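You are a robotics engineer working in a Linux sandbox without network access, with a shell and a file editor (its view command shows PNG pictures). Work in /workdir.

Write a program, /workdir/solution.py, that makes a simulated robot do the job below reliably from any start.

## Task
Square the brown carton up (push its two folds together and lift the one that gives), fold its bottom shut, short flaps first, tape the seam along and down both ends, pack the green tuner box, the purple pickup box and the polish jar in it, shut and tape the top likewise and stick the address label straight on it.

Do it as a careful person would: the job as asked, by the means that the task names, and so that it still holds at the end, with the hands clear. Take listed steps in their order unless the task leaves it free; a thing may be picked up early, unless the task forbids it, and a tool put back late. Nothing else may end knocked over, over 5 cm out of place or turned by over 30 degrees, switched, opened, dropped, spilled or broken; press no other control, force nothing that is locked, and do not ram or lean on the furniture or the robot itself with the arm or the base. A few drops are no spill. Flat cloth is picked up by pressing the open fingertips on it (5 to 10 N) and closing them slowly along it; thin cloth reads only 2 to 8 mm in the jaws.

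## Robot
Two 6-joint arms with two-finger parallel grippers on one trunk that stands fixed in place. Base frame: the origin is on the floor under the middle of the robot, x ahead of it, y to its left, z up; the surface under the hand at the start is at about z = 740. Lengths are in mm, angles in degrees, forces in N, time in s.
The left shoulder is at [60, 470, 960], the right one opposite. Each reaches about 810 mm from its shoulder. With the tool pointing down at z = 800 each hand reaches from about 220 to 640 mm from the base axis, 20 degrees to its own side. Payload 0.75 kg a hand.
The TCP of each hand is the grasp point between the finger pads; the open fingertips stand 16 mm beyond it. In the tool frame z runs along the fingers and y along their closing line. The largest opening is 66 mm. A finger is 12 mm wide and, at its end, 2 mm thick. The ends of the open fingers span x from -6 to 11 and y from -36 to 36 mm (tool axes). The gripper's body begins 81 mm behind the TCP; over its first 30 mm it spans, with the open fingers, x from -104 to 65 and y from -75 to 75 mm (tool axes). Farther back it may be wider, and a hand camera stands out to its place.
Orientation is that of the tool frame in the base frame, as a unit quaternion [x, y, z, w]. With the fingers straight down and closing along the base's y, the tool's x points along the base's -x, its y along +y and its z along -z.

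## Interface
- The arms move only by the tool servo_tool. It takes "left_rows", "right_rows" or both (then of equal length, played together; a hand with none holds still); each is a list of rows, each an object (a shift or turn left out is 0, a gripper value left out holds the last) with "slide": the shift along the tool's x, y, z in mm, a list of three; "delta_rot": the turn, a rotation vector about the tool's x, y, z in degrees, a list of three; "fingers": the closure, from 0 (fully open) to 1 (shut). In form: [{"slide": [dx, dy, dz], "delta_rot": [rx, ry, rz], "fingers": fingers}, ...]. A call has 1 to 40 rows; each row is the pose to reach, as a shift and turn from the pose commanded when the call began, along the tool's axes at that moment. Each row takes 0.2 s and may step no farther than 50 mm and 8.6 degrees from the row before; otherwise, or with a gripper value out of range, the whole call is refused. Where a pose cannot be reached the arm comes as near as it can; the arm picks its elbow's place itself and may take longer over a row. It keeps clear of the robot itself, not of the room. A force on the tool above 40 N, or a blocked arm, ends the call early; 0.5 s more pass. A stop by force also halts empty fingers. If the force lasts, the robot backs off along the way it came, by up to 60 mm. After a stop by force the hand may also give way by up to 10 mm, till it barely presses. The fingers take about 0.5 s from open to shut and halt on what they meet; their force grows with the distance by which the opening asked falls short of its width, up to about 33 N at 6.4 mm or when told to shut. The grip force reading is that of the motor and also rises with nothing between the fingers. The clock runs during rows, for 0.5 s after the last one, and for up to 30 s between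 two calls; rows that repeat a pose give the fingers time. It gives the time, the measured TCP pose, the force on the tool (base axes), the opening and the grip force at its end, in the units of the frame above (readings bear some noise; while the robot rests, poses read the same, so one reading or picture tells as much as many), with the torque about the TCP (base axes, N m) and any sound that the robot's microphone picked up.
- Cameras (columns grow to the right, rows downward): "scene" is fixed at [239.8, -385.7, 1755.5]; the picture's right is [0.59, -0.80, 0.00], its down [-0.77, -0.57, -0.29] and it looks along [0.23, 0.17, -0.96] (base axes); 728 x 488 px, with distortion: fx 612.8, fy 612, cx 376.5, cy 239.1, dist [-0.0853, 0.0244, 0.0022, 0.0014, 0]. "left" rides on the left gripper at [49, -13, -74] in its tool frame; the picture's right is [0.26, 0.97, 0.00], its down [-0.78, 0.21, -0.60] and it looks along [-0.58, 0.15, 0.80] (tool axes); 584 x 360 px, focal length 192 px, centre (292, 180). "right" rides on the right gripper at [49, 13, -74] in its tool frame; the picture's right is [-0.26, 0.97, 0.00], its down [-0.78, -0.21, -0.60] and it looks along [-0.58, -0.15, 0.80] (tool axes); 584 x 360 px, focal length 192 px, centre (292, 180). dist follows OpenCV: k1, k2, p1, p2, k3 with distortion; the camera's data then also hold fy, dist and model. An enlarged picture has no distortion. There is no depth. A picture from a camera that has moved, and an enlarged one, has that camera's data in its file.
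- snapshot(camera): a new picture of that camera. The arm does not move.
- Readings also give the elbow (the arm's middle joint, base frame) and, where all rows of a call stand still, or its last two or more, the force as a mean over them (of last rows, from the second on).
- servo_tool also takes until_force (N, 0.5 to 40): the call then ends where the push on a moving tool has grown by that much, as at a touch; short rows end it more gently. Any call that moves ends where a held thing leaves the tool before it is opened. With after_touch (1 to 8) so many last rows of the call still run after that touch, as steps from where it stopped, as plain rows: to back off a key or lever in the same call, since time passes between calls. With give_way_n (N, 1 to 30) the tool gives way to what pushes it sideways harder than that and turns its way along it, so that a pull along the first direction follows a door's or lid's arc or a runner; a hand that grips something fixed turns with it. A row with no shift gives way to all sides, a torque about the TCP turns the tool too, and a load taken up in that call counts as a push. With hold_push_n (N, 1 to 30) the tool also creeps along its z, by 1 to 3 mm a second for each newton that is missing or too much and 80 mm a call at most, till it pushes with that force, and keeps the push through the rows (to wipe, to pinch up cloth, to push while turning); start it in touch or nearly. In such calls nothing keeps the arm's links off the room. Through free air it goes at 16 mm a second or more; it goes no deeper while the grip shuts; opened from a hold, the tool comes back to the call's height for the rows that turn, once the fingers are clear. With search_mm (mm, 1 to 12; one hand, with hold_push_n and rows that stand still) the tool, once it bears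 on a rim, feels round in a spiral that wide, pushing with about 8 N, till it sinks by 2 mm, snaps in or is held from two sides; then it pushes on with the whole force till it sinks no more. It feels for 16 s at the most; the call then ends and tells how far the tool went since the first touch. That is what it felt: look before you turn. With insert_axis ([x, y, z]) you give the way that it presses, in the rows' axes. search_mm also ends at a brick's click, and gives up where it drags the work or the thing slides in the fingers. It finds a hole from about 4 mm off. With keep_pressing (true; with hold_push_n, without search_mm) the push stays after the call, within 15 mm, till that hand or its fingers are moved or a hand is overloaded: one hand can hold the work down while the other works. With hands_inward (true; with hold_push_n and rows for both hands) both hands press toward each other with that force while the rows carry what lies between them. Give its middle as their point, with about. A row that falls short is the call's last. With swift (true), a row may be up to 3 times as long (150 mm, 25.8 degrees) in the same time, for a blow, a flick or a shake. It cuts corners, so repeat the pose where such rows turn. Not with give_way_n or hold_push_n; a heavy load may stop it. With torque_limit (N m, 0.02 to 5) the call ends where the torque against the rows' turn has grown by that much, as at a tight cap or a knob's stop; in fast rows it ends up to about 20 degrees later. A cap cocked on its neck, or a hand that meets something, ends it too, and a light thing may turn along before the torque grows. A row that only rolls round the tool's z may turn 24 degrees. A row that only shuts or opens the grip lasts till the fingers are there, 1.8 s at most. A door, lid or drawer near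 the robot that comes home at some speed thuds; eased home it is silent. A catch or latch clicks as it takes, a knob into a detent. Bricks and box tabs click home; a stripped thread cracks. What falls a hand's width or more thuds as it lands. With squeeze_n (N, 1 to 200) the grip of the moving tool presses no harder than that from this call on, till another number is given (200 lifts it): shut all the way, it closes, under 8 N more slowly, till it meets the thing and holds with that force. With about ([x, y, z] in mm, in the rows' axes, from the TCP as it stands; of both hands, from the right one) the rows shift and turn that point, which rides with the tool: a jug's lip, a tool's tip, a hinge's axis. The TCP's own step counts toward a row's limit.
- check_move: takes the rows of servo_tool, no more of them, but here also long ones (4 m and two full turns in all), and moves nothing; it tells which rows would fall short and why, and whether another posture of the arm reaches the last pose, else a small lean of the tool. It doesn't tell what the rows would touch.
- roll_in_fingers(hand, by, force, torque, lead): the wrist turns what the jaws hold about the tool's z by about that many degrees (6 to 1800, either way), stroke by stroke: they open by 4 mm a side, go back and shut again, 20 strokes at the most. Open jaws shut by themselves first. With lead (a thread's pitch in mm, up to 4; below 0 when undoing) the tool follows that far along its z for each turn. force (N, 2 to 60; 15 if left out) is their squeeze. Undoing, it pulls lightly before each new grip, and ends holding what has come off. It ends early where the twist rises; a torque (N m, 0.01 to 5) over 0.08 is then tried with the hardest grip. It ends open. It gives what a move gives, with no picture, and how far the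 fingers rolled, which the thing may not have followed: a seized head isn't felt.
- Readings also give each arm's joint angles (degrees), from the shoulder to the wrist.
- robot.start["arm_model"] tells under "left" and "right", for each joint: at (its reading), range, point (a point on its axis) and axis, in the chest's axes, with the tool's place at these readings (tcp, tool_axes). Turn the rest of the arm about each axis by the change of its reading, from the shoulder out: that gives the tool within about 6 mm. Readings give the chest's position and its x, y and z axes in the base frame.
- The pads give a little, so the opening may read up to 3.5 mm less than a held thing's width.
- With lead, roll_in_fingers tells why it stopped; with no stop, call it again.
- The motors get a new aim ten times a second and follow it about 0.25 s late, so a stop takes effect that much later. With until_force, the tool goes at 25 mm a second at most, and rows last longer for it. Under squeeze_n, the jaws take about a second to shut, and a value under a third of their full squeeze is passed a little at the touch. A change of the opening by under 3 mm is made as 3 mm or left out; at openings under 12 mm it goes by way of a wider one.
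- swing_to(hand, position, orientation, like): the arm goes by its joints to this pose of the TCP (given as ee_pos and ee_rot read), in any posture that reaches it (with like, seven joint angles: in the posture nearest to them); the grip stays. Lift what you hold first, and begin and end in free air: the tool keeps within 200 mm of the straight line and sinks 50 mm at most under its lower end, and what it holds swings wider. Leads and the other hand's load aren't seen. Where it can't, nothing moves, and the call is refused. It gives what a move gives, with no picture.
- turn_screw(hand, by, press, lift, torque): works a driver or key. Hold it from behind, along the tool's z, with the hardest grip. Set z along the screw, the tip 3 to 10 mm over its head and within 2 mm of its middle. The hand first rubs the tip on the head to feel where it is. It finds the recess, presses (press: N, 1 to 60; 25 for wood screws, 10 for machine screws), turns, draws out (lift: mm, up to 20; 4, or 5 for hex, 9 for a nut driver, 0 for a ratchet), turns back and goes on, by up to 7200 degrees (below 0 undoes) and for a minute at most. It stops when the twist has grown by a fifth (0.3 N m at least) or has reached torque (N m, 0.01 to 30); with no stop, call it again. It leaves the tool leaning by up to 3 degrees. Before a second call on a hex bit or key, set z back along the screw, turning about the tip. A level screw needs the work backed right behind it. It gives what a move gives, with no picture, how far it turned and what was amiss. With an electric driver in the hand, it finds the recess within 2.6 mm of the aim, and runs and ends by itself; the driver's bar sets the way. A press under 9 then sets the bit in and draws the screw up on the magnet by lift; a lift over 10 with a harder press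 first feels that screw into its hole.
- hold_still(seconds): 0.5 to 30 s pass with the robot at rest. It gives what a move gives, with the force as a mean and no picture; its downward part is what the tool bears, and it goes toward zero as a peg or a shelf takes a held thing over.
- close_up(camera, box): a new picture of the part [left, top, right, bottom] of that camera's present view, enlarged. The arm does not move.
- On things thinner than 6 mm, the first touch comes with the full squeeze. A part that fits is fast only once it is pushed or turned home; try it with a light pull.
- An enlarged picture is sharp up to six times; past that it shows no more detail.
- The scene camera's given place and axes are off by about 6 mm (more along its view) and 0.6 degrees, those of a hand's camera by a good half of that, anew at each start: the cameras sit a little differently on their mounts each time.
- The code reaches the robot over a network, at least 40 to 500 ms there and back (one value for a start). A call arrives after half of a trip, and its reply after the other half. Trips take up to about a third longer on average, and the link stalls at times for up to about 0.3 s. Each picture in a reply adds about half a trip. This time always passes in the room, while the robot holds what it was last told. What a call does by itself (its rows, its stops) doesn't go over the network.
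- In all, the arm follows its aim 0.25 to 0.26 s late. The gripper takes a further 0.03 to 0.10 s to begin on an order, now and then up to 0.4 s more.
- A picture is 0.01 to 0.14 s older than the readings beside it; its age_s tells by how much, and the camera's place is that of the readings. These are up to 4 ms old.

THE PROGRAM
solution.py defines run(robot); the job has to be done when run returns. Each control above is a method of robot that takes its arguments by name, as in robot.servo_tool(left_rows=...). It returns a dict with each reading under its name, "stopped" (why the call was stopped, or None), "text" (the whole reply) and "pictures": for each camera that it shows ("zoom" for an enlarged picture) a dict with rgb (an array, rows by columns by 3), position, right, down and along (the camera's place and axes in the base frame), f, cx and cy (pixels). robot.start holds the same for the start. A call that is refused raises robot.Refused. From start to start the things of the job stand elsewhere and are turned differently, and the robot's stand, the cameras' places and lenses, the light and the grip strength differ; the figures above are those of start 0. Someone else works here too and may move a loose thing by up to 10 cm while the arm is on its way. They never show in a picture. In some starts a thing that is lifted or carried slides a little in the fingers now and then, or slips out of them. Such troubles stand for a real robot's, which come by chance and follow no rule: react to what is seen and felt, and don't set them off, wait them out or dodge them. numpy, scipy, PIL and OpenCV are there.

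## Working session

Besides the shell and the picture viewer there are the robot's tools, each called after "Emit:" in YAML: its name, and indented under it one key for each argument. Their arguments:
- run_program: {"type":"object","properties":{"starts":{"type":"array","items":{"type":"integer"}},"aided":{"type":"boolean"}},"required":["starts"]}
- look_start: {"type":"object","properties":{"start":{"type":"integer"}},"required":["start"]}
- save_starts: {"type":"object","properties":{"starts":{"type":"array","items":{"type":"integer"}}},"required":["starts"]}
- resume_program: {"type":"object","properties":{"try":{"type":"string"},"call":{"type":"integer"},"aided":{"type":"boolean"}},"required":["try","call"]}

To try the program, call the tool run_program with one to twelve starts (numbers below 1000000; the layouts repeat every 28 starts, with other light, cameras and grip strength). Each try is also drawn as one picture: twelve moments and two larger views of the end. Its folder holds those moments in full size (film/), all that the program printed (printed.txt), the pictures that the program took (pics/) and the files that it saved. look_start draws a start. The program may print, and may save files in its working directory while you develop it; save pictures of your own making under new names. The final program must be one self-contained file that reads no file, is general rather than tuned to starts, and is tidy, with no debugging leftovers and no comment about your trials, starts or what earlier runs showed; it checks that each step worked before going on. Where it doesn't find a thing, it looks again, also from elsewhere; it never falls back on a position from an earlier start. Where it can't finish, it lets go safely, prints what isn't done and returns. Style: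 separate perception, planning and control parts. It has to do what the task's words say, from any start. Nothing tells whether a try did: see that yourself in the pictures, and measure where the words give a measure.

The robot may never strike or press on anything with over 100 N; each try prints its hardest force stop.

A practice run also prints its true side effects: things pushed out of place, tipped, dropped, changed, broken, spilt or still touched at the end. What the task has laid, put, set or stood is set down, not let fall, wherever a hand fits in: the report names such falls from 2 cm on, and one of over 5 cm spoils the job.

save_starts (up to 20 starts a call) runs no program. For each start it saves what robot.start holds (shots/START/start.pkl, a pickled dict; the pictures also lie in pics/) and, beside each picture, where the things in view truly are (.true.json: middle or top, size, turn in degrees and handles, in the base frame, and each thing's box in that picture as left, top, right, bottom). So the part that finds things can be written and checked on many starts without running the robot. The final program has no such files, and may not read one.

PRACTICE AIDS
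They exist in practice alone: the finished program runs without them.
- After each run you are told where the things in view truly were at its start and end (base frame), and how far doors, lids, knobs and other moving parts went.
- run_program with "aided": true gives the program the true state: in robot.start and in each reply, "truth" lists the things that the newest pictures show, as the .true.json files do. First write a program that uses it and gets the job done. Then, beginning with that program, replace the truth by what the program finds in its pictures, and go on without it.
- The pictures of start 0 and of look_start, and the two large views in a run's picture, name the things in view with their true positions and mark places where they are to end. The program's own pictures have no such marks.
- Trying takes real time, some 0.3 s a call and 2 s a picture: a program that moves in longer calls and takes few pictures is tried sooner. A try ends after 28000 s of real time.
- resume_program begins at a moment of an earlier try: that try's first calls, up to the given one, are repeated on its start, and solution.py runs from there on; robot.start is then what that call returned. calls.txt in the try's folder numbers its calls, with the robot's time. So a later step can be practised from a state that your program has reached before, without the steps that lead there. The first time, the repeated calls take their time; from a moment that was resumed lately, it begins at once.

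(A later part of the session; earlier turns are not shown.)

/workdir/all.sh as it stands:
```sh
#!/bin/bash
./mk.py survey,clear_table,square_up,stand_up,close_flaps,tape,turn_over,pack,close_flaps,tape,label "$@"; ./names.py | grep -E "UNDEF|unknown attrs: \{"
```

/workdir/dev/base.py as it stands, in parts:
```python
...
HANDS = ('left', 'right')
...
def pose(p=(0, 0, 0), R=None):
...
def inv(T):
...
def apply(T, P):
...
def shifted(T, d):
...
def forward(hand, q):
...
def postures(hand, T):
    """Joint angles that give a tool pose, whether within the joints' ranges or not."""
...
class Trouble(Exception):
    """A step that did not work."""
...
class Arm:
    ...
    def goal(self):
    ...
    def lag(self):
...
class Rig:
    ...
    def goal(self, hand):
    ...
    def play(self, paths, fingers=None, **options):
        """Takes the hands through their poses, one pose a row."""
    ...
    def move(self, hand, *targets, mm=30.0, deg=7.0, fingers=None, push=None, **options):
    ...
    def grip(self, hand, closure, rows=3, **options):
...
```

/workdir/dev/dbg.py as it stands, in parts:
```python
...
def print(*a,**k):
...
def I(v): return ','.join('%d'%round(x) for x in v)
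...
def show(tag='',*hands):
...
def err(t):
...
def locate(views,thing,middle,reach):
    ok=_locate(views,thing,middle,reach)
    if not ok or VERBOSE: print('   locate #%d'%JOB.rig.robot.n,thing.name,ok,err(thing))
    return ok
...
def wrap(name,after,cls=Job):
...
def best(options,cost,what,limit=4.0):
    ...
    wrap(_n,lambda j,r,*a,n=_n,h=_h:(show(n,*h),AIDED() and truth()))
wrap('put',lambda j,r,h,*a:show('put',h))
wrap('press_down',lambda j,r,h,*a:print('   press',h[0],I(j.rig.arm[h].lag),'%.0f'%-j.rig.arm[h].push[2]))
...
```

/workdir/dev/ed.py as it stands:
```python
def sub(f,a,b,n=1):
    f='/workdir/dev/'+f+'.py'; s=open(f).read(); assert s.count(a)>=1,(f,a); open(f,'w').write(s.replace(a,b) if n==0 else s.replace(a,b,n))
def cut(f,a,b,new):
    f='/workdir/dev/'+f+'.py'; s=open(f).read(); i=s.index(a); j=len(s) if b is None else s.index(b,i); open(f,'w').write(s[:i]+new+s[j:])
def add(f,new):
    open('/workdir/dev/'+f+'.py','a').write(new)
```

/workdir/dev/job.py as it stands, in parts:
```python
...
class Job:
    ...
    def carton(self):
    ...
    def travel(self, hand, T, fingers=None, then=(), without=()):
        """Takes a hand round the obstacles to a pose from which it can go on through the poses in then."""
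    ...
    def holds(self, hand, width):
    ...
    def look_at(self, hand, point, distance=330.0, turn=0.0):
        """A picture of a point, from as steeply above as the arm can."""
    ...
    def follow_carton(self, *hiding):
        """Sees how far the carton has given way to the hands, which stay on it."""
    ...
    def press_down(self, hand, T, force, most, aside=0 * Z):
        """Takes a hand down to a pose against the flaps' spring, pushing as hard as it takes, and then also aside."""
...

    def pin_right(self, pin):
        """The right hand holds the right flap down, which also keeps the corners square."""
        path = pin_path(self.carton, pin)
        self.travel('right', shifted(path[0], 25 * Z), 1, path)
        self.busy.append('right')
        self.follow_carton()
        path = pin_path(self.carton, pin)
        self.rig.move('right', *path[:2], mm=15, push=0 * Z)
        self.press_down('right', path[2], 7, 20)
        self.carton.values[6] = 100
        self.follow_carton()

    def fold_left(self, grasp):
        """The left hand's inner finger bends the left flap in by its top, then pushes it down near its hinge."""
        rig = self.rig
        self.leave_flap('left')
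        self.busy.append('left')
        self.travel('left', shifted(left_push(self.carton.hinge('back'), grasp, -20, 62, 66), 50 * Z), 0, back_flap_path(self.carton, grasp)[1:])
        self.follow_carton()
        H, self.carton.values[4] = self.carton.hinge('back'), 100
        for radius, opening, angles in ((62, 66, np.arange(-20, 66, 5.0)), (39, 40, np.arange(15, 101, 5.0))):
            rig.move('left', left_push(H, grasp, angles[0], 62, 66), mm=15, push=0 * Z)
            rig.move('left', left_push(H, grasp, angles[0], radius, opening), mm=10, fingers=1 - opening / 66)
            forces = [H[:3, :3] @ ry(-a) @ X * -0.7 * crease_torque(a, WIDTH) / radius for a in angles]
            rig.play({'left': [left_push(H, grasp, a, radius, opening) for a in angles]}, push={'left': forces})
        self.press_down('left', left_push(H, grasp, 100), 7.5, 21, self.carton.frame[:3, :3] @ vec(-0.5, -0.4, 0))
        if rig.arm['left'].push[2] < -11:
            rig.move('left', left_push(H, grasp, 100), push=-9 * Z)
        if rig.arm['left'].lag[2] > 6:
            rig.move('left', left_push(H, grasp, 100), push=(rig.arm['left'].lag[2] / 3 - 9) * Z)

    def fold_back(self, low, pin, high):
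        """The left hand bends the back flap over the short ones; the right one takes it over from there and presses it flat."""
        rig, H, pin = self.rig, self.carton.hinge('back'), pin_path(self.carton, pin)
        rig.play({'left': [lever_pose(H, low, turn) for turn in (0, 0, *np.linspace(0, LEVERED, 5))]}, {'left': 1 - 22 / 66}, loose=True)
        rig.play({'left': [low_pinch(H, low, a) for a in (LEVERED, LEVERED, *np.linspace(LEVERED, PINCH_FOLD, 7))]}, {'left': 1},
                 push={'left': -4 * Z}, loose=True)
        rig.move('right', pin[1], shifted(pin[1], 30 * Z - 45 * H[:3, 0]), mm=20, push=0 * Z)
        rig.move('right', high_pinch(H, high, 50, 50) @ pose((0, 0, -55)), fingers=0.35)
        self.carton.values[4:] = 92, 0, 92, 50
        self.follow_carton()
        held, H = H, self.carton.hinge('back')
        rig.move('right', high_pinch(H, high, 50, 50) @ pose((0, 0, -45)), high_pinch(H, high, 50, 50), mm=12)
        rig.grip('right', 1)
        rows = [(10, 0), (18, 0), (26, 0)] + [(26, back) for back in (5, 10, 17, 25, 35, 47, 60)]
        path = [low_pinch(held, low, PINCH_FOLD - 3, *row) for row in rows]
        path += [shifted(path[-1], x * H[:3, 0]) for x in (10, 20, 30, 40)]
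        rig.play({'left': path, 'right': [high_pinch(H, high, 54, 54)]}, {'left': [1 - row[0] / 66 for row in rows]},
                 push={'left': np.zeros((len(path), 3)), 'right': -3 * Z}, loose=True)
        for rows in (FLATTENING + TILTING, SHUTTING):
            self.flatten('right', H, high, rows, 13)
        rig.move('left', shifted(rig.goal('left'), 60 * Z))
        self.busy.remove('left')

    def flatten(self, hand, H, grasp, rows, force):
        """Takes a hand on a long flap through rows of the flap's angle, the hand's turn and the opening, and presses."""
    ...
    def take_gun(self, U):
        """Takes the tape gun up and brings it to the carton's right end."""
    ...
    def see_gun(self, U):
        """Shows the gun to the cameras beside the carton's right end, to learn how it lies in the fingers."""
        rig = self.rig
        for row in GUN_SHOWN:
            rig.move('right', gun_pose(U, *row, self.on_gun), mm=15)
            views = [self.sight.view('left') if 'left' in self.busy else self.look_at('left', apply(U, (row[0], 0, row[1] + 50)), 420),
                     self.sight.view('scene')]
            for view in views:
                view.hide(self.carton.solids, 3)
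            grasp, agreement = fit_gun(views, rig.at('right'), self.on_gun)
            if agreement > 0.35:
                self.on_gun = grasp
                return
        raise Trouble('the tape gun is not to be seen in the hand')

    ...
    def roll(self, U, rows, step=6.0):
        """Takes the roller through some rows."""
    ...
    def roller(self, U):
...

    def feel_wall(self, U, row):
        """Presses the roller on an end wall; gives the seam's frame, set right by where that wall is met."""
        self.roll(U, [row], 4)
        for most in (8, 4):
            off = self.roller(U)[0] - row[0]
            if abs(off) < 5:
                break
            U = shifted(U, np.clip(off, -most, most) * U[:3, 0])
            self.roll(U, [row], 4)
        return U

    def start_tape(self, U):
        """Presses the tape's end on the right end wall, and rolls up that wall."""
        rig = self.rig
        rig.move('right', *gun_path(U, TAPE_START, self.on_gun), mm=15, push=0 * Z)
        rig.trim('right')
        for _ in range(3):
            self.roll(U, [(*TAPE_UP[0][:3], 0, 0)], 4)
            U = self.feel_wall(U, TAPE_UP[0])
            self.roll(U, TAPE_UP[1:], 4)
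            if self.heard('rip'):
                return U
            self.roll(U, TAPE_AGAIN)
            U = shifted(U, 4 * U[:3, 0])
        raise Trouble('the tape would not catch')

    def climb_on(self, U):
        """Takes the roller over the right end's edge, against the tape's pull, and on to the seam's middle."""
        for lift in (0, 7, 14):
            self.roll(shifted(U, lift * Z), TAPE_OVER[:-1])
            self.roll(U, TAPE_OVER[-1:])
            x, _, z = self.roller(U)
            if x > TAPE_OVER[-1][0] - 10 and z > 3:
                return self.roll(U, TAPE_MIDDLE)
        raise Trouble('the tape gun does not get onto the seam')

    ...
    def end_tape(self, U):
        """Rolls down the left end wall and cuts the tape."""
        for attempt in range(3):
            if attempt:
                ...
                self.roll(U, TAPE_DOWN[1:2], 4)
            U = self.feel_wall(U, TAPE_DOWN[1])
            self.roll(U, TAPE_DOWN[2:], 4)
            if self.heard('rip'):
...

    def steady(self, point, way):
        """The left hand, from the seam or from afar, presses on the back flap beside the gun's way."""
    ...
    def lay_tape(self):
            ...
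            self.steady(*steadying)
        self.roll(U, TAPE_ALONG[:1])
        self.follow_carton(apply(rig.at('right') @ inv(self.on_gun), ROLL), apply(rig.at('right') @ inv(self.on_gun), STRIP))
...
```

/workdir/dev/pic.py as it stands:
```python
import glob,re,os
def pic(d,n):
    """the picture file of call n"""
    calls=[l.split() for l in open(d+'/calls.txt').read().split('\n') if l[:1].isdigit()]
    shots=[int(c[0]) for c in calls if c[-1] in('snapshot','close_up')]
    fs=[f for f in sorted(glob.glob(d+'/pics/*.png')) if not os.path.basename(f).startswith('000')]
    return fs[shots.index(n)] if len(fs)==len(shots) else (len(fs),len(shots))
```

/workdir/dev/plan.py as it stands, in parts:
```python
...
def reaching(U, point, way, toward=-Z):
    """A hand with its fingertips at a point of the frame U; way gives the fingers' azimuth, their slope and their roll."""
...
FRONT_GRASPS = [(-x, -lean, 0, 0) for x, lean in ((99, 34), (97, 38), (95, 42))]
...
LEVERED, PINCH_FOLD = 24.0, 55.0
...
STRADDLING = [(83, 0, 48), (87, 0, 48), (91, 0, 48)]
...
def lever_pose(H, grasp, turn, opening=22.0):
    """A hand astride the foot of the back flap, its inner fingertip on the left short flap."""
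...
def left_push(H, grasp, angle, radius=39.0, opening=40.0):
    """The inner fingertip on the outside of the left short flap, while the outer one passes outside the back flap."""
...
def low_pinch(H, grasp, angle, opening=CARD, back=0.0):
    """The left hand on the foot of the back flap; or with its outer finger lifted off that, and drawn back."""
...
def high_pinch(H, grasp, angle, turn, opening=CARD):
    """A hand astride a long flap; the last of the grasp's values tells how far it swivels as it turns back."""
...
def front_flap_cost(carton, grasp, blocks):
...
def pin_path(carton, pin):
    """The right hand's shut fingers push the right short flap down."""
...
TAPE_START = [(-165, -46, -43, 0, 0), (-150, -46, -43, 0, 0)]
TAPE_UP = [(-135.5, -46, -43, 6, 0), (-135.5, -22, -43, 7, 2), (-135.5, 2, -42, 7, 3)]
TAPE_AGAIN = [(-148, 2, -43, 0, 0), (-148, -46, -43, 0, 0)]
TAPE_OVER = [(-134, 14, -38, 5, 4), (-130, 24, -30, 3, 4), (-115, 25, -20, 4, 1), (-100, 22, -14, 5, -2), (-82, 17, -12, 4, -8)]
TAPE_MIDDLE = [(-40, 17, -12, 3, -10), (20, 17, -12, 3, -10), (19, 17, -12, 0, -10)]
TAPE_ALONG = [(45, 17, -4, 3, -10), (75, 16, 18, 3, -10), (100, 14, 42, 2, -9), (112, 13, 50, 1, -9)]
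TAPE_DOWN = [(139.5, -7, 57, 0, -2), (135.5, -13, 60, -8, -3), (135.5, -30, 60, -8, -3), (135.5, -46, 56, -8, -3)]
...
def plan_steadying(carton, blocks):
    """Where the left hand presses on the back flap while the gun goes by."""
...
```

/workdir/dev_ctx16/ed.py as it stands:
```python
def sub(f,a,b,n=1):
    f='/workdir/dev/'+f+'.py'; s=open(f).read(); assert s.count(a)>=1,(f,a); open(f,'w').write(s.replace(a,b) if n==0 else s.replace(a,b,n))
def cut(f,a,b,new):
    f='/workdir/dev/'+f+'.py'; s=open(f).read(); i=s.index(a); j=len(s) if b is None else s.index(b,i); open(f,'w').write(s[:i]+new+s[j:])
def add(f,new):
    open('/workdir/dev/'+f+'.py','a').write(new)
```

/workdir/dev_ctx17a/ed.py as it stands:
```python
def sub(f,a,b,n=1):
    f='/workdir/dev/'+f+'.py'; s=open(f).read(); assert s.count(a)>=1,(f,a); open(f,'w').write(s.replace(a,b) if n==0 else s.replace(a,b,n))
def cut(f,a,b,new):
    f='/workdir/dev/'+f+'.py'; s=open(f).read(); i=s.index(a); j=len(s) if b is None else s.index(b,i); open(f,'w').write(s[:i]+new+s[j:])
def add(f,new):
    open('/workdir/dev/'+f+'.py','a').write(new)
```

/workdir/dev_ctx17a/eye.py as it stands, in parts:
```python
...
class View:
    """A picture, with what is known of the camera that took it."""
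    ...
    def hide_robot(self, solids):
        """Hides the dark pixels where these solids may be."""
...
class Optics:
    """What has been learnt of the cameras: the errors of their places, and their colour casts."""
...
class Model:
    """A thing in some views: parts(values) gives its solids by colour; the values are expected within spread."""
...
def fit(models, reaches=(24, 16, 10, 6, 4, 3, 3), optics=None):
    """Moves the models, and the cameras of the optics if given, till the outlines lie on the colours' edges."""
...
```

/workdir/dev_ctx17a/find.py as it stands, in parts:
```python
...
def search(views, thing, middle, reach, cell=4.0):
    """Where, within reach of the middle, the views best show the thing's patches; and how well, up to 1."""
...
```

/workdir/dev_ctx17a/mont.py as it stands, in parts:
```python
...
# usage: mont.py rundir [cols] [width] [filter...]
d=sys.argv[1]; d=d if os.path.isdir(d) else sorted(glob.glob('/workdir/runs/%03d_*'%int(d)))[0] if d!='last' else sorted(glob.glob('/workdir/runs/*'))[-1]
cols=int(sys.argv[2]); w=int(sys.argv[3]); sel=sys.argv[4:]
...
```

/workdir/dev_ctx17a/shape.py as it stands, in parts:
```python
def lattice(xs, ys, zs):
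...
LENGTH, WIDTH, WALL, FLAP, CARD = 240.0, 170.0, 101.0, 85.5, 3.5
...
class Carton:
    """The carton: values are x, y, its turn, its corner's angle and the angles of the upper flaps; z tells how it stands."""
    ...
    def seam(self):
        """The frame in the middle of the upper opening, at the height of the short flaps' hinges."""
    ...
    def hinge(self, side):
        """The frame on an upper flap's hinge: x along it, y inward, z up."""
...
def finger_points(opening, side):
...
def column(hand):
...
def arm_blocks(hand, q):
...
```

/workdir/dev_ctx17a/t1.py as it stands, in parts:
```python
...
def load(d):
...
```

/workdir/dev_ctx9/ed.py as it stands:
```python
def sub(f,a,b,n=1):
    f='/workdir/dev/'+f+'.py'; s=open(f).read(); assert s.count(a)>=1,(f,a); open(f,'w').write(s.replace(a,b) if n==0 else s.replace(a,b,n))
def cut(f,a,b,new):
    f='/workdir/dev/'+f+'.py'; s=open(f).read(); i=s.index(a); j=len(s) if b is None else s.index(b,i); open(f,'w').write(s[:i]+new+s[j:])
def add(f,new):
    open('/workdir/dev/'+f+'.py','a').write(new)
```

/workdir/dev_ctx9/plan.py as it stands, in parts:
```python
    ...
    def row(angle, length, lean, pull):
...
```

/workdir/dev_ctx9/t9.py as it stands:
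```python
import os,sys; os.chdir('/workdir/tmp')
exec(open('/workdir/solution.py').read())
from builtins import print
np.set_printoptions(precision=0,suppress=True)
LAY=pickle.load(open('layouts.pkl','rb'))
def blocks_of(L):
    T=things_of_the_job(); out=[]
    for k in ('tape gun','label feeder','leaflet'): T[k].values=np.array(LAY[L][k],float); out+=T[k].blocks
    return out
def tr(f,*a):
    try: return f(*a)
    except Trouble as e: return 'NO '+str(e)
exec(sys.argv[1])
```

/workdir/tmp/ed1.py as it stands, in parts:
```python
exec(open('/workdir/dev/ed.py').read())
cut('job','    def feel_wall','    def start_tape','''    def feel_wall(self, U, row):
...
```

```bash
cd /workdir; cat > dev/t10.py <<'EOF'
import sys,json; sys.path.insert(0,'/workdir/dev')
from pic import pic
def loadall(f):
    out=[]
    with open(f,'rb') as h:
        try:
            while True: out.append(pickle.load(h))
        except EOFError: pass
    return out
def picture(f):
    p=json.load(open(f[:-4]+'.json')); p['rgb']=cv2.imread(f)[...,::-1]; return p
def campose(p): return pose(p['position'],Rotation.from_matrix(np.column_stack([p[k] for k in ('right','down','along')])).as_matrix())
class Run:
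    def __init__(s,d):
        s.d=d; s.log=open(d+'/log.txt').read(); s.moves=loadall(d+'/moves.pkl'); s.states=loadall(d+'/states.pkl')
        s.optics=Optics(); s.optics.__dict__.update(s.states[0]['optics'])
        s.mount={}
        for h in HANDS:
            m=[m for m in s.moves if m['h']==h][0]
        calls=[l.split() for l in open(d+'/calls.txt').read().split('\n') if l[:1].isdigit()]
        n=[int(c[0]) for c in calls if c[-1]=='snapshot'][2]
        for i,h in enumerate(HANDS): s.mount[h]=inv(forward(h,s.last(h,n)['read']))@campose(picture(pic(d,n+i)))
    def last(s,h,n): return [m for m in s.moves if m['h']==h and m['n']<=n][-1]
    def view(s,n):
        f=pic(s.d,n); cam=f[:-4].split('_')[-1]; p=picture(f); read=None
        if cam in HANDS:
            r=s.last(cam,n)['read']; read=min(postures(cam,campose(p)@inv(s.mount[cam])),key=lambda q:np.abs(q-r).sum())
        v=View(cam,p,read,s.optics); solids=[]
        for h in HANDS:
            m=s.last(h,n); q=(read if h==cam else m['read'])+s.optics.error[h][:6]; solids+=[column(h).corners]
            if h==cam:
                v.at=forward(h,q)
                solids+=[apply(v.at,np.vstack([finger_points(m['w'],k),lattice((-26,28),[k*(m['w']/2+w) for w in (0,40)],(-36,-64))])) for k in(-1,1)]
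            else: solids+=[b.corners for b in arm_blocks(h,q)]
        v.hide_robot(solids)
        if cam in HANDS: v.hidden[300:]=1
        return v
EOF
python3 dev/t9.py "
exec(open('/workdir/dev/t10.py').read())
for s in (5,20,18,19,44,10,12,9):
    R=Run('/workdir/runs/091_start%d'%s)
    for k,m in enumerate(re.finditer(r'follow #(\d+) (\S+) (\S+) err.*\n\[pin_right',R.log)):
        n=int(m[1]); c=Carton([float(x) for x in m[3].split(',')],Carton.TOP_UP if k else Carton.BOTTOM_UP)
        v=R.view(n-2); tip=lambda c: apply(inv(c.hinge('back'))@v.at,(0,-20,16))
        mod=Model(c.parts,c.values,[10,10,1,0.5,2,2,2,10],[v]); fit([mod],(20,14,9,6,4,3,3)); c2=Carton(mod.values,c.z)
        print(s,k,tip(c),tip(c2),'%.2f'%mod.agreement,mod.seen,mod.values-c.values)
"
```

```text
Traceback (most recent call last):
  File "/workdir/dev/t9.py", line 39, in <module>
    exec(sys.argv[1])
    ~~~~^^^^^^^^^^^^^
  File "<string>", line 4, in <module>
  File "<string>", line 22, in __init__
  File "/workdir/dev/pic.py", line 7, in pic
    return fs[shots.index(n)] if len(fs)==len(shots) else (len(fs),len(shots))
              ~~~~~~~~~~~^^^
ValueError: 8 is not in list
```

```bash
cd /workdir; head -14 runs/091_start5/calls.txt | paste -sd'|'; sed -i "s/n=\[int(c\[0\]) for c in calls if c\[-1\]=='snapshot'\]\[2\]/n=[int(c[0]) for c in calls if c[-1]=='snapshot'][3]/" dev/t10.py; cat > dev/q.py <<'EOF'
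exec(open('/workdir/dev/t10.py').read())
for s in (5,20,18,19,44,10,12,9):
    R=Run('/workdir/runs/091_start%d'%s)
    for k,m in enumerate(re.finditer(r'follow #(\d+) (\S+) (\S+) err.*\n\[pin_right',R.log)):
        n=int(m[1]); c=Carton([float(x) for x in m[3].split(',')],Carton.TOP_UP if k else Carton.BOTTOM_UP)
        v=R.view(n-2); tip=lambda c: apply(inv(c.hinge('back'))@v.at,(0,-20,16))
        mod=Model(c.parts,c.values,[10,10,1,0.5,2,2,2,10],[v]); fit([mod],(20,14,9,6,4,3,3)); c2=Carton(mod.values,c.z)
        print(s,k,v.camera,tip(c),tip(c2),'%.2f'%mod.agreement,mod.seen,mod.values-c.values)
EOF
python3 dev/t9.py "exec(open('/workdir/dev/q.py').read())"
```

```text
1 1.9 s servo_tool|2 2.9 s swing_to|3 7.4 s servo_tool|4 8.4 s swing_to|5 8.7 s snapshot|6 9.0 s snapshot|7 9.4 s snapshot|8 12.1 s servo_tool|9 18.3 s servo_tool|10 18.5 s snapshot|11 18.9 s snapshot|12 23.3 s servo_tool|13 31.9 s servo_tool|14 32.2 s snapshot
5 0 left [ 69.  18. -15.] [ 67.  19. -15.] 0.85 160 [-1.  2. -0.  0.  0.  0.  0.  1.]
20 0 left [ 79.  24. -11.] [ 82.  26. -11.] 1.00 105 [ 3. -2. -0. -0.  0.  0.  0.  1.]
20 1 left [83. 23. -5.] [87. 25. -5.] 1.00 119 [ 2. -2. -1. -0.  0.  0.  0.  0.]
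18 0 left [ 73.  22. -14.] [ 74.  23. -14.] 0.97 120 [ 0. -0. -0. -0.  0.  0.  0.  1.]
18 1 left [87. 25. -4.] [93. 28. -4.] 0.93 104 [ 4. -3. -0. -0.  0.  0.  0.  1.]
19 0 left [ 76.  23. -15.] [ 79.  26. -15.] 0.96 103 [ 4. -2.  0. -0.  0.  0.  0. -0.]
19 1 left [84. 22. -5.] [91. 23. -5.] 0.89 116 [ 7. -5.  1. -0.  0.  0.  0. -0.]
44 0 left [ 71.  26. -13.] [ 73.  27. -13.] 1.00 95 [ 2. -1.  0. -0.  0.  0.  0.  0.]
44 1 left [85. 27. -3.] [94. 31. -3.] 0.93 95 [ 8. -6.  0. -0.  0.  0.  0.  0.]
10 0 left [ 71.  28. -16.] [ 73.  30. -16.] 0.96 95 [ 2. -1.  0. -0.  0.  0.  0. -0.]
10 1 left [84. 25. -3.] [92. 28. -3.] 0.96 100 [ 6. -6. -0. -0.  0.  0.  0.  0.]
12 0 left [ 73.  25. -14.] [ 76.  27. -14.] 1.00 90 [ 4. -1.  0. -0.  0.  0.  0.  1.]
9 0 left [ 72.  24. -14.] [ 75.  26. -14.] 1.00 100 [ 4. -3.  1. -0.  0.  0. -0. -1.]
9 1 left [85. 24. -2.] [90. 26. -2.] 0.99 111 [ 5. -3.  0. -0.  0.  0.  0. -0.]
```

```bash
cd /workdir; cp -r dev dev_ctx18a; cat > /tmp/e.py <<'EOF'
exec(open('/workdir/dev/ed.py').read())
sub('job',"""        if rig.arm['left'].lag[2] > 6:
            rig.move('left', left_push(H, grasp, 100), push=(rig.arm['left'].lag[2] / 3 - 9) * Z)
""","""        self.ease_off('left')
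""")
sub('job','''    def pin_right(self, pin):
        """The right hand holds the right flap down, which also keeps the corners square."""
        path = pin_path(self.carton, pin)
''','''    def ease_off(self, hand):
        """Lessens a hand's push where a flap has given way under it."""
        arm = self.rig.arm[hand]
        if arm.lag[2] > 5:
            self.rig.move(hand, arm.goal, push=min(arm.push[2] + arm.lag[2] / 2.5, -3) * Z)

    def pin_right(self, pin):
        """The right hand holds the right flap down, which also keeps the corners square."""
        self.ease_off('left')
        path = pin_path(self.carton, pin)
''')
cut('job','    def fold_back(self','        rows = [(10, 0), (18, 0), (26, 0)]','''    def bend_back(self, grasp):
        """The left hand levers the back flap over the short ones, and pinches its foot; gives the hinge that it went by."""
        rig = self.rig
        for attempt in range(3):
            self.ease_off('left')
            H = self.carton.hinge('back') @ pose(4 * attempt * Z)
            rig.play({'left': [lever_pose(H, grasp, turn) for turn in (0, 0, *np.linspace(0, LEVERED, 5))]}, {'left': 1 - 22 / 66},
                     push={'left': min(rig.arm['left'].push[2], -6) * Z}, loose=True)
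            rig.play({'left': [low_pinch(H, grasp, a) for a in (LEVERED, LEVERED, *np.linspace(LEVERED, PINCH_FOLD, 7))]}, {'left': 1},
                     push={'left': -4 * Z}, loose=True)
            if rig.arm['left'].width < 6:
                return H
            rig.move('left', lever_pose(H, grasp, LEVERED), fingers=1 - 22 / 66, loose=True)
            rig.move('left', lever_pose(H, grasp, 0), loose=True)
            self.follow_carton()
        raise Trouble('the back flap does not bend')

    def take_over(self, grasp):
        """The right hand pinches the half bent back flap; gives its hinge."""
        rig = self.rig
        self.carton.values[4:] = 92, 0, 92, 50
        for _ in range(3):
            rig.move('right', high_pinch(self.carton.hinge('back'), grasp, 50, 50) @ pose((0, 0, -55)), fingers=0.35)
            self.follow_carton()
            H = self.carton.hinge('back')
            rig.move('right', high_pinch(H, grasp, 50, 50) @ pose((0, 0, -45)), high_pinch(H, grasp, 50, 50), mm=12)
            rig.grip('right', 1)
            if self.holds('right', CARD):
                return H
            rig.grip('right', 0.35)
        raise Trouble('the back flap could not be taken over')

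    def fold_back(self, low, pin, high):
        """The left hand bends the back flap over the short ones; the right one takes it over from there and presses it flat."""
        rig, lifted = self.rig, pin_path(self.carton, pin)[1]
        held = self.bend_back(low)
        rig.move('right', lifted, shifted(lifted, 30 * Z - 45 * held[:3, 0]), mm=20, push=0 * Z)
        H = self.take_over(high)
''')
sub('job',"""            self.flatten('right', H, high, rows, 13)
        rig.move""","""            self.flatten('right', H, high, rows, 13)
        if rig.arm['right'].lag[2] > 10:
            raise Trouble('the back flap has slipped away')
        rig.move""")
# tape
sub('plan',"TAPE_UP = [(-135.5, -46, -43, 6, 0), (-135.5, -22, -43, 7, 2), (-135.5, 2, -42, 7, 3)]","TAPE_UP = [(-135.5, -46, -43, 7, 0), (-135.5, -22, -43, 8, 2), (-135.5, 2, -42, 8, 3)]")
sub('plan',"TAPE_OVER = [(-134, 14, -38, 5, 4), (-130, 24, -30, 3, 4), (-115, 25, -20, 4, 1), (-100, 22, -14, 5, -2), (-82, 17, -12, 4, -8)]",
 "TAPE_OVER = [(-134, 14, -38, 6, 4), (-129, 24, -30, 5, 4), (-118, 22, -22, 5, 1), (-110, 17, -16, 5, -4), (-98, 15, -12, 4, -8)]")
cut('job','    def feel_wall(self','    def start_tape','''    def feel_wall(self, U, row, slack):
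        """Presses the roller on an end wall; gives the seam's frame, set right by where that wall is met."""
        self.roll(U, [row], 4)
        for most in (8, 4):
            off = self.roller(U)[0] - row[0]
            if abs(off) < slack:
                break
            U = shifted(U, np.clip(off, -most, most) * U[:3, 0])
            self.roll(U, [row], 4)
        return U

''')
sub('job',"self.feel_wall(U, TAPE_UP[0])","self.feel_wall(U, TAPE_UP[0], 3.5)")
sub('job',"self.feel_wall(U, TAPE_DOWN[1])","self.feel_wall(U, TAPE_DOWN[1], 5)")
sub('job',"""            views = [self.sight.view('left') if 'left' in self.busy else self.look_at('left', apply(U, (row[0], 0, row[1] + 50)), 420),
                     self.sight.view('scene')]
""","""            views = [self.sight.view(camera) for camera in ('left', 'scene')]
""")
cut('job','    def steady(self','        self.roll(U, TAPE_ALONG[:1])','''    def hold_seam(self):
        """The left hand presses on both long flaps at the seam's left end."""
        blocks = self.blocks('carton')
        grasp = best(FRONT_GRASPS, lambda g: front_flap_cost(self.carton, g, blocks), 'hold the seam', 12)
        T = high_pinch(self.carton.hinge('front'), grasp, *STRADDLING[-1])
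        self.travel('left', shifted(T, 40 * Z), 1 - STRADDLING[-1][2] / 66, [T])
        self.busy.append('left')
        self.rig.move('left', shifted(T, 10 * Z), mm=15)
        self.press_down('left', T, 19, 22)

    def steady(self, point, way):
        """The left hand goes from the seam to press on the back flap beside the gun's way."""
        rig = self.rig
        over, near, on = (reaching(self.carton.seam, np.add(point, d), way) for d in ((20, -10, 25), (0, 0, 6), (0, 0, -2)))
        rig.move('left', shifted(rig.goal('left'), 10 * Z), push=0 * Z, mm=3)
        rig.move('left', shifted(rig.goal('left'), 10 * Z + 25 * self.carton.seam[:3, 0]), mm=15)
        rig.move('left', over, near, fingers=1)
        rig.move('left', on, mm=2, push=-16 * Z)

    def lay_tape(self):
        """Draws a strip from the right end wall to the left one. The left hand stays on the seam till the tape holds it."""
        rig, U = self.rig, self.carton.seam
        steadying = plan_steadying(self.carton, self.blocks('carton'))
        if 'left' not in self.busy:
            self.hold_seam()
        self.take_gun(U)
        self.see_gun(U)
        self.climb_on(self.start_tape(U))
        self.steady(*steadying)
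''')
sub('dbg',"wrap('put',","wrap('ease_off',lambda j,r,h:print('   ease',I(j.rig.arm[h].lag),'%.0f'%-j.rig.arm[h].push[2]))\nwrap('bend_back',lambda j,r,*a:show('bend_back','left'))\nwrap('take_over',lambda j,r,*a:show('take_over','right'))\nwrap('put',")
EOF
python3 /tmp/e.py; cat mk.py; ./all.sh
```

```text
#!/usr/bin/env python3
"""mk.py stage,stage,... [extra files] [@try_start:stage] [-v] -> solution.py"""
import sys,glob,pickle,base64
files='base shape eye find geo plan job dbg'.split(); res=None; tail=''
for a in sys.argv[2:]:
    if a.startswith('@'): res=a[1:].split(':')
    elif '=' in a:
        n,st=a.split('='); tail+='BY_START[%r]=%r\n'%(tuple(pickle.load(open('/workdir/shots/%s/start.pkl'%n,'rb'))['left_ee_pos']),st.split(','))
    elif a=='-v': tail+='VERBOSE=True\n'
    else: files.append(a)
src='\n\n'.join(open('/workdir/dev/'+a+'.py').read() for a in files)+'\nSTAGES=%r\n'%sys.argv[1].split(',')+tail
if res:
    t,s=res[0].split('_'); d='/workdir/runs/%03d_start%s'%(int(t),s); best=None
    with open(d+'/states.pkl','rb') as f:
        try:
            while True:
                st=pickle.load(f)
                if st['name']==res[1].rstrip('1') and not (best and res[1].endswith('1')): best=st
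        except EOFError: pass
    print('resume',d,'state n',best['n'],'first call',open(d+'/calls.txt').readline().strip())
    src+='RESUME=%r\n'%base64.b64encode(pickle.dumps(best))
open('/workdir/solution.py','w').write(src)
compile(src,'solution.py','exec')
```

```bash
cd /workdir; python3 - <<'EOF'
exec(open('/workdir/dev/ed.py').read())
sub('job',"if x > TAPE_OVER[-1][0] - 10 and z > 3:","if x > TAPE_OVER[-1][0] - 2 and z > 3:")
EOF
./mk.py tape,tape @91_12:close_flaps1
```

```text
resume /workdir/runs/091_start12 state n 226 first call 1 2.9 s servo_tool
```

Emit:
resume_program:
  try: "091_start12"
  call: 226
  aided: true

```text
start 12: the program ran to its end; ended at 692 s after 128 calls; force stops 0; side effects: pc pickup is still touched; pc tuners is still touched; pc polish is still touched; picture: runs/092_start12/film.png
truly, at the start (base frame, mm): brown carton middle [415.0, -204.0, 742.0], turned -97.0 degrees; green tuner box middle [304.0, 134.0, 757.0], turned -65.0 degrees; brown carton inside top [371.0, -199.0, 828.0], turned -97.0 degrees; purple pickup box middle [341.0, 10.0, 759.0], turned -11.0 degrees; polish jar middle [473.0, 264.0, 761.0], turned -149.0 degrees; address label middle [459.0, 62.0, 815.0], turned -57.0 degrees; brown carton left bottom flap middle [330.0, -158.0, 749.0], turned to 0.0 degrees (shut 90.0, open 0.0); brown carton left wall middle [419.0, -169.0, 749.0], turned to 2.0 degrees (shut 90.0, open 0.0); brown carton front bottom flap middle [322.0, -193.0, 742.0], turned to 0.0 degrees (shut 90.0, open 0.0); brown carton left top flap middle [509.0, -180.0, 749.0], turned to 0.0 degrees (shut 90.0, open 0.0); brown carton back bottom flap middle [301.0, -361.0, 752.0], turned to 0.0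 degrees (shut 90.0, open 0.0); brown carton front top flap middle [508.0, -216.0, 742.0], turned to 0.0 degrees (shut 90.0, open 0.0); brown carton back wall middle [394.0, -373.0, 752.0], turned to 178.0 degrees (shut 90.0, open 0.0); brown carton back top flap middle [488.0, -384.0, 752.0], turned to 0.0 degrees (shut 90.0, open 0.0); label feeder middle [510.0, 95.0, 777.0], turned -57.0 degrees
truly, at the end (base frame, mm): brown carton middle [319.0, -247.0, 876.0], turned -50.0 degrees; green tuner box middle [10.0, -78.0, 850.0], turned 0.0 degrees; brown carton inside top [386.0, -191.0, 921.0], turned -50.0 degrees; purple pickup box middle [9.0, 82.0, 852.0], turned 179.0 degrees; polish jar middle [8.0, -1.0, 854.0], turned -149.0 degrees; address label middle [459.0, 62.0, 815.0], turned -57.0 degrees; brown carton right bottom flap middle [439.0, -253.0, 923.0], turned to 90.0 degrees (shut 90.0, open 0.0); brown carton right wall middle [466.0, -286.0, 876.0], turned to 88.4 degrees (shut 90.0, open 0.0); brown carton front bottom flap middle [352.0, -219.0, 927.0], turned to 90.2 degrees (shut 90.0, open 0.0); brown carton left bottom flap middle [336.0, -133.0, 923.0], turned to 90.0 degrees (shut 90.0, open 0.0); brown carton left wall middle [310.0, -99.0, 876.0], turned to 88.4 degrees (shut 90.0, open 0.0); brown carton back bottom flap middle [422.0, -167.0, 927.0], turned to 90.3 degrees (shut 90.0, open 0.0); red tape gun middle [459.0, -613.0, 769.0], turned -7.0 degrees; brown carton right top flap middle [465.0, -286.0, 786.0], turned to 0.4 degrees (shut 90.0, open 0.0); brown carton back wall middle [456.0, -139.0, 876.0], turned to 91.6 degrees (shut 90.0, open 0.0); brown carton left top flap middle [309.0, -99.0, 786.0], turned to -0.6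 degrees (shut 90.0, open 0.0)
truly, parts that move: brown carton left bottom flap turns from 90 (shut) to 0 (open) degrees: 0 at the start, -4.4 to 115.4 on the way, 90 at the end; brown carton left wall turns from 90 (shut) to 0 (open) degrees: 2 at the start, 2 to 135 on the way, 88.4 at the end; brown carton front bottom flap turns from 90 (shut) to 0 (open) degrees: 0 at the start, -2.4 to 90.3 on the way, 90.2 at the end; brown carton left top flap turns from 90 (shut) to 0 (open) degrees: 0 at the start, -0.7 to 0 on the way, -0.6 at the end; brown carton back bottom flap turns from 90 (shut) to 0 (open) degrees: 0 at the start, -1.7 to 90.3 on the way, 90.3 at the end; brown carton front top flap turns from 90 (shut) to 0 (open) degrees: 0 at the start, 0 to 18.4 on the way, 6.3 at the end; brown carton back wall turns from 90 (shut) to 0 (open) degrees: 178 at the start, 45 to 178 on the way, 91.6 at the end; brown carton back top flap turns from 90 (shut) to 0 (open) degrees: 0 at the start, -1.5 to 3 on the way, 1.1 at the end
```

```bash
cd /workdir; d=$(ls -d runs/* | tail -1); echo $d; cut -c1-120 $d/log.txt | grep -v "^plan\|     ~"
```

```text
runs/092_start12
   see #230 0.85 388,-192,40,89,90,90,90,90 err -1,-1,0,1
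[take_gun] #237 t=471 | R 599,-413,1034 lag 0,-3,0 F -4,2,-4 w 22
   gunfit 0,0,-1 0,-13,0 0.65
  gun #243 U0 -135,0,-45 phi -43 lag -1,0,-1 w 22
  gun #244 U0 -127,-3,-41 phi -44 lag -7,3,-2 w 22
  gun #245 U8 -130,0,-42 phi -44 lag -4,0,-2 w 22 rip
  gun #246 U12 -132,1,-42 phi -44 lag -2,-1,-2 w 22
  gun #247 U12 -128,-2,9 phi -43 lag -5,2,-4 w 23 rip
  gun #248 U12 -93,-1,19 phi -18 lag -11,2,2 w 22 rip
  gun #249 U12 -86,0,16 phi -14 lag -7,0,1 w 22 rip
  gun #250 U12 21,5,13 phi -12 lag -1,-4,4 w 22 rip rip rip
[steady] #254 t=499 | L 399,-111,937 lag 3,-1,-1 F 8,-8,21 w 0
  gun #256 U0 54,5,13 phi -5 lag -5,-4,6 w 22 rip
   follow #259 0.76 389,-190,41,88,90,90,90,90 err -2,1,1,0
  gun #260 U0 116,2,8 phi 49 lag -1,-1,2 w 22 rip rip
  gun #261 U0 120,2,8 phi 49 lag -1,-2,3 w 22
  gun #262 U0 125,2,8 phi 49 lag -1,-2,3 w 22
  gun #263 U0 134,4,3 phi 48 lag -5,-3,6 w 22
  gun #264 U-6 142,3,-8 phi 55 lag 1,-3,-2 w 22
  gun #265 U-6 131,3,-12 phi 60 lag 6,0,-2 w 23
  gun #266 U-6 128,2,-48 phi 56 lag 6,0,3 w 23 rip
  gun #267 U-6 129,4,-50 phi 45 lag 6,0,4 w 23 snap
[put] #276 t=544 | R 421,-622,854 lag 2,0,2 F -1,-1,-8 w 53
   see #282 0.81 387,-189,40,89,90,90,90,90 err -2,2,0,0
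  TAPE True R 41,41,40,40,39,41,38,6,0 L 99,99,96,91,95,93,60,4,0 T min 67
   see #291 0.85 387,-190,40,89,90,90,90,90 err -2,1,0,0
   press l 0,-4,-1 19
[take_gun] #301 t=597 | R 594,-414,1035 lag 1,-3,0 F -10,2,-4 w 22
   gunfit 1,0,1 0,-14,0 0.61
  gun #307 U0 -135,-1,-46 phi -43 lag 0,1,0 w 22
  gun #308 U0 -128,-3,-43 phi -44 lag -6,3,-1 w 22
  gun #309 U8 -132,-2,-43 phi -44 lag -3,1,-1 w 22
  gun #310 U12 -132,0,-43 phi -44 lag -3,0,-2 w 23
  gun #311 U12 -129,-2,7 phi -43 lag -4,2,-3 w 23 rip rip
  gun #312 U12 -92,-3,19 phi -18 lag -11,2,2 w 22 rip
  gun #313 U12 -86,-1,16 phi -14 lag -7,0,1 w 22 rip rip
  gun #314 U12 21,2,13 phi -12 lag -2,-2,4 w 22 rip rip rip
[steady] #318 t=625 | L 401,-111,937 lag 2,0,-2 F 3,-5,20 w 0
  gun #320 U0 55,0,13 phi -5 lag -6,-1,5 w 22 rip
   follow #323 0.95 388,-192,40,87,90,90,90,90 err -1,-1,0,-1
  gun #324 U0 118,2,8 phi 49 lag -2,-2,3 w 22 rip rip
  gun #325 U0 121,2,8 phi 49 lag -1,-1,3 w 22
  gun #326 U0 126,1,7 phi 49 lag -2,-1,3 w 22
  gun #327 U0 131,2,7 phi 49 lag -4,-2,4 w 22
  gun #328 U0 140,4,-1 phi 48 lag -6,-3,10 w 22
  gun #329 U0 143,3,-12 phi 56 lag 0,-2,1 w 22
  gun #330 U0 130,2,-13 phi 60 lag 5,0,0 w 22
  gun #331 U-5 130,3,-18 phi 60 lag 5,0,5 w 23 rip
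  gun #332 U-9 133,2,-18 phi 60 lag 3,0,4 w 24
  gun #333 U-9 132,3,-50 phi 56 lag 3,-1,3 w 24 rip
  gun #334 U-9 133,4,-49 phi 44 lag 2,-1,3 w 24 snap
[put] #343 t=672 | R 425,-620,856 lag 2,-1,1 F -1,0,-9 w 53
   see #349 0.81 386,-190,40,88,90,90,90,90 err -2,2,0,0
  TAPE True R 40,41,40,41,38,42,39,6,-1 L 96,95,94,91,97,96,62,4,-1 T min 69
```

```bash
cd /workdir; ./all.sh; cat > dev/sum.py <<'EOF'
#!/usr/bin/env python3
"""sum.py RUN: one short report a start"""
import sys,glob,re
for d in sorted(glob.glob('/workdir/runs/%03d_*'%int(sys.argv[1]))):
    L=open(d+'/log.txt').read(); o=[]
    o+=['T:'+''.join(x[0] for x in re.findall(r'TAPE (\w+)',L))]
    lab=re.findall(r'label #\d+ (\S+) (\S+) at \S+ \S+ .* (\S+) (\S+)\n',L); c=re.search(r'label done.*y(\S+) t',L)
    if c: o+=['label %s (seen %s %s)'%(round((float(lab[-1][2])-float(c[1])+45)%90-45),lab[-1][0].split(',')[-1],lab[-1][1])]
    o+=['folds %d'%L.count('[lift_fold]'),'bend w '+','.join(re.findall(r'\[bend_back\].* w (\d+)',L))]
    o+=['min see %s'%min(re.findall(r'see #\d+ (?:[\d.]+ )*([\d.]+) \d+,',L),default='-')]
    o+=[k+'x%d'%L.count(k) for k in('LOST','BLOCKED','thud','nearest','locate #') if k in L]
    o+=['stops: '+'; '.join(x[:4]+x[x.find('('):][:42] for x in re.findall(r'   !(.*)',L))] if '   !' in L else []
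    o+=re.findall(r'FAILED.*',L)
    print(d.split('_')[-1],'|',' | '.join(o)[:420])
EOF
chmod +x dev/sum.py; dev/sum.py 91
```

```text
start10 | T:TT | label -1 (seen 0 1.00) | folds 1 | bend w  | min see 0.72
start12 | T:F | folds 1 | bend w  | min see 0.77 | FAILED tape #297 Trouble('no way to look') best:1074 < best:2612 < look_at:1697 < see_gun:2190 < lay_tape:2305
start18 | T:TT | label 0 (seen 0 1.00) | folds 1 | bend w  | min see 0.77 | locate #x1 | stops: 71 s(left hand): the held thing left the tool;
start19 | T:TT | label 0 (seen 0 1.00) | folds 1 | bend w  | min see 0.72
start20 | T:TT | label -3 (seen -2 0.95) | folds 1 | bend w  | min see 0.76
start44 | T:TF | folds 2 | bend w  | min see 0.78 | stops: 60 s(left hand): the held thing left the tool; | FAILED tape #661 Trouble('no way to look') best:1074 < best:2612 < look_at:1697 < see_gun:2190 < lay_tape:2305
start5 | T: | folds 1 | bend w  | min see 0.22 | FAILED close_flaps #206 Trouble('the carton is not to be seen') see_carton:1829 < see:2593 < take_flap:1974 < fold_front:2125 < g:2603
start9 | T:TT | label -2 (seen -1 1.00) | folds 1 | bend w  | min see 0.75 | locate #x1
```

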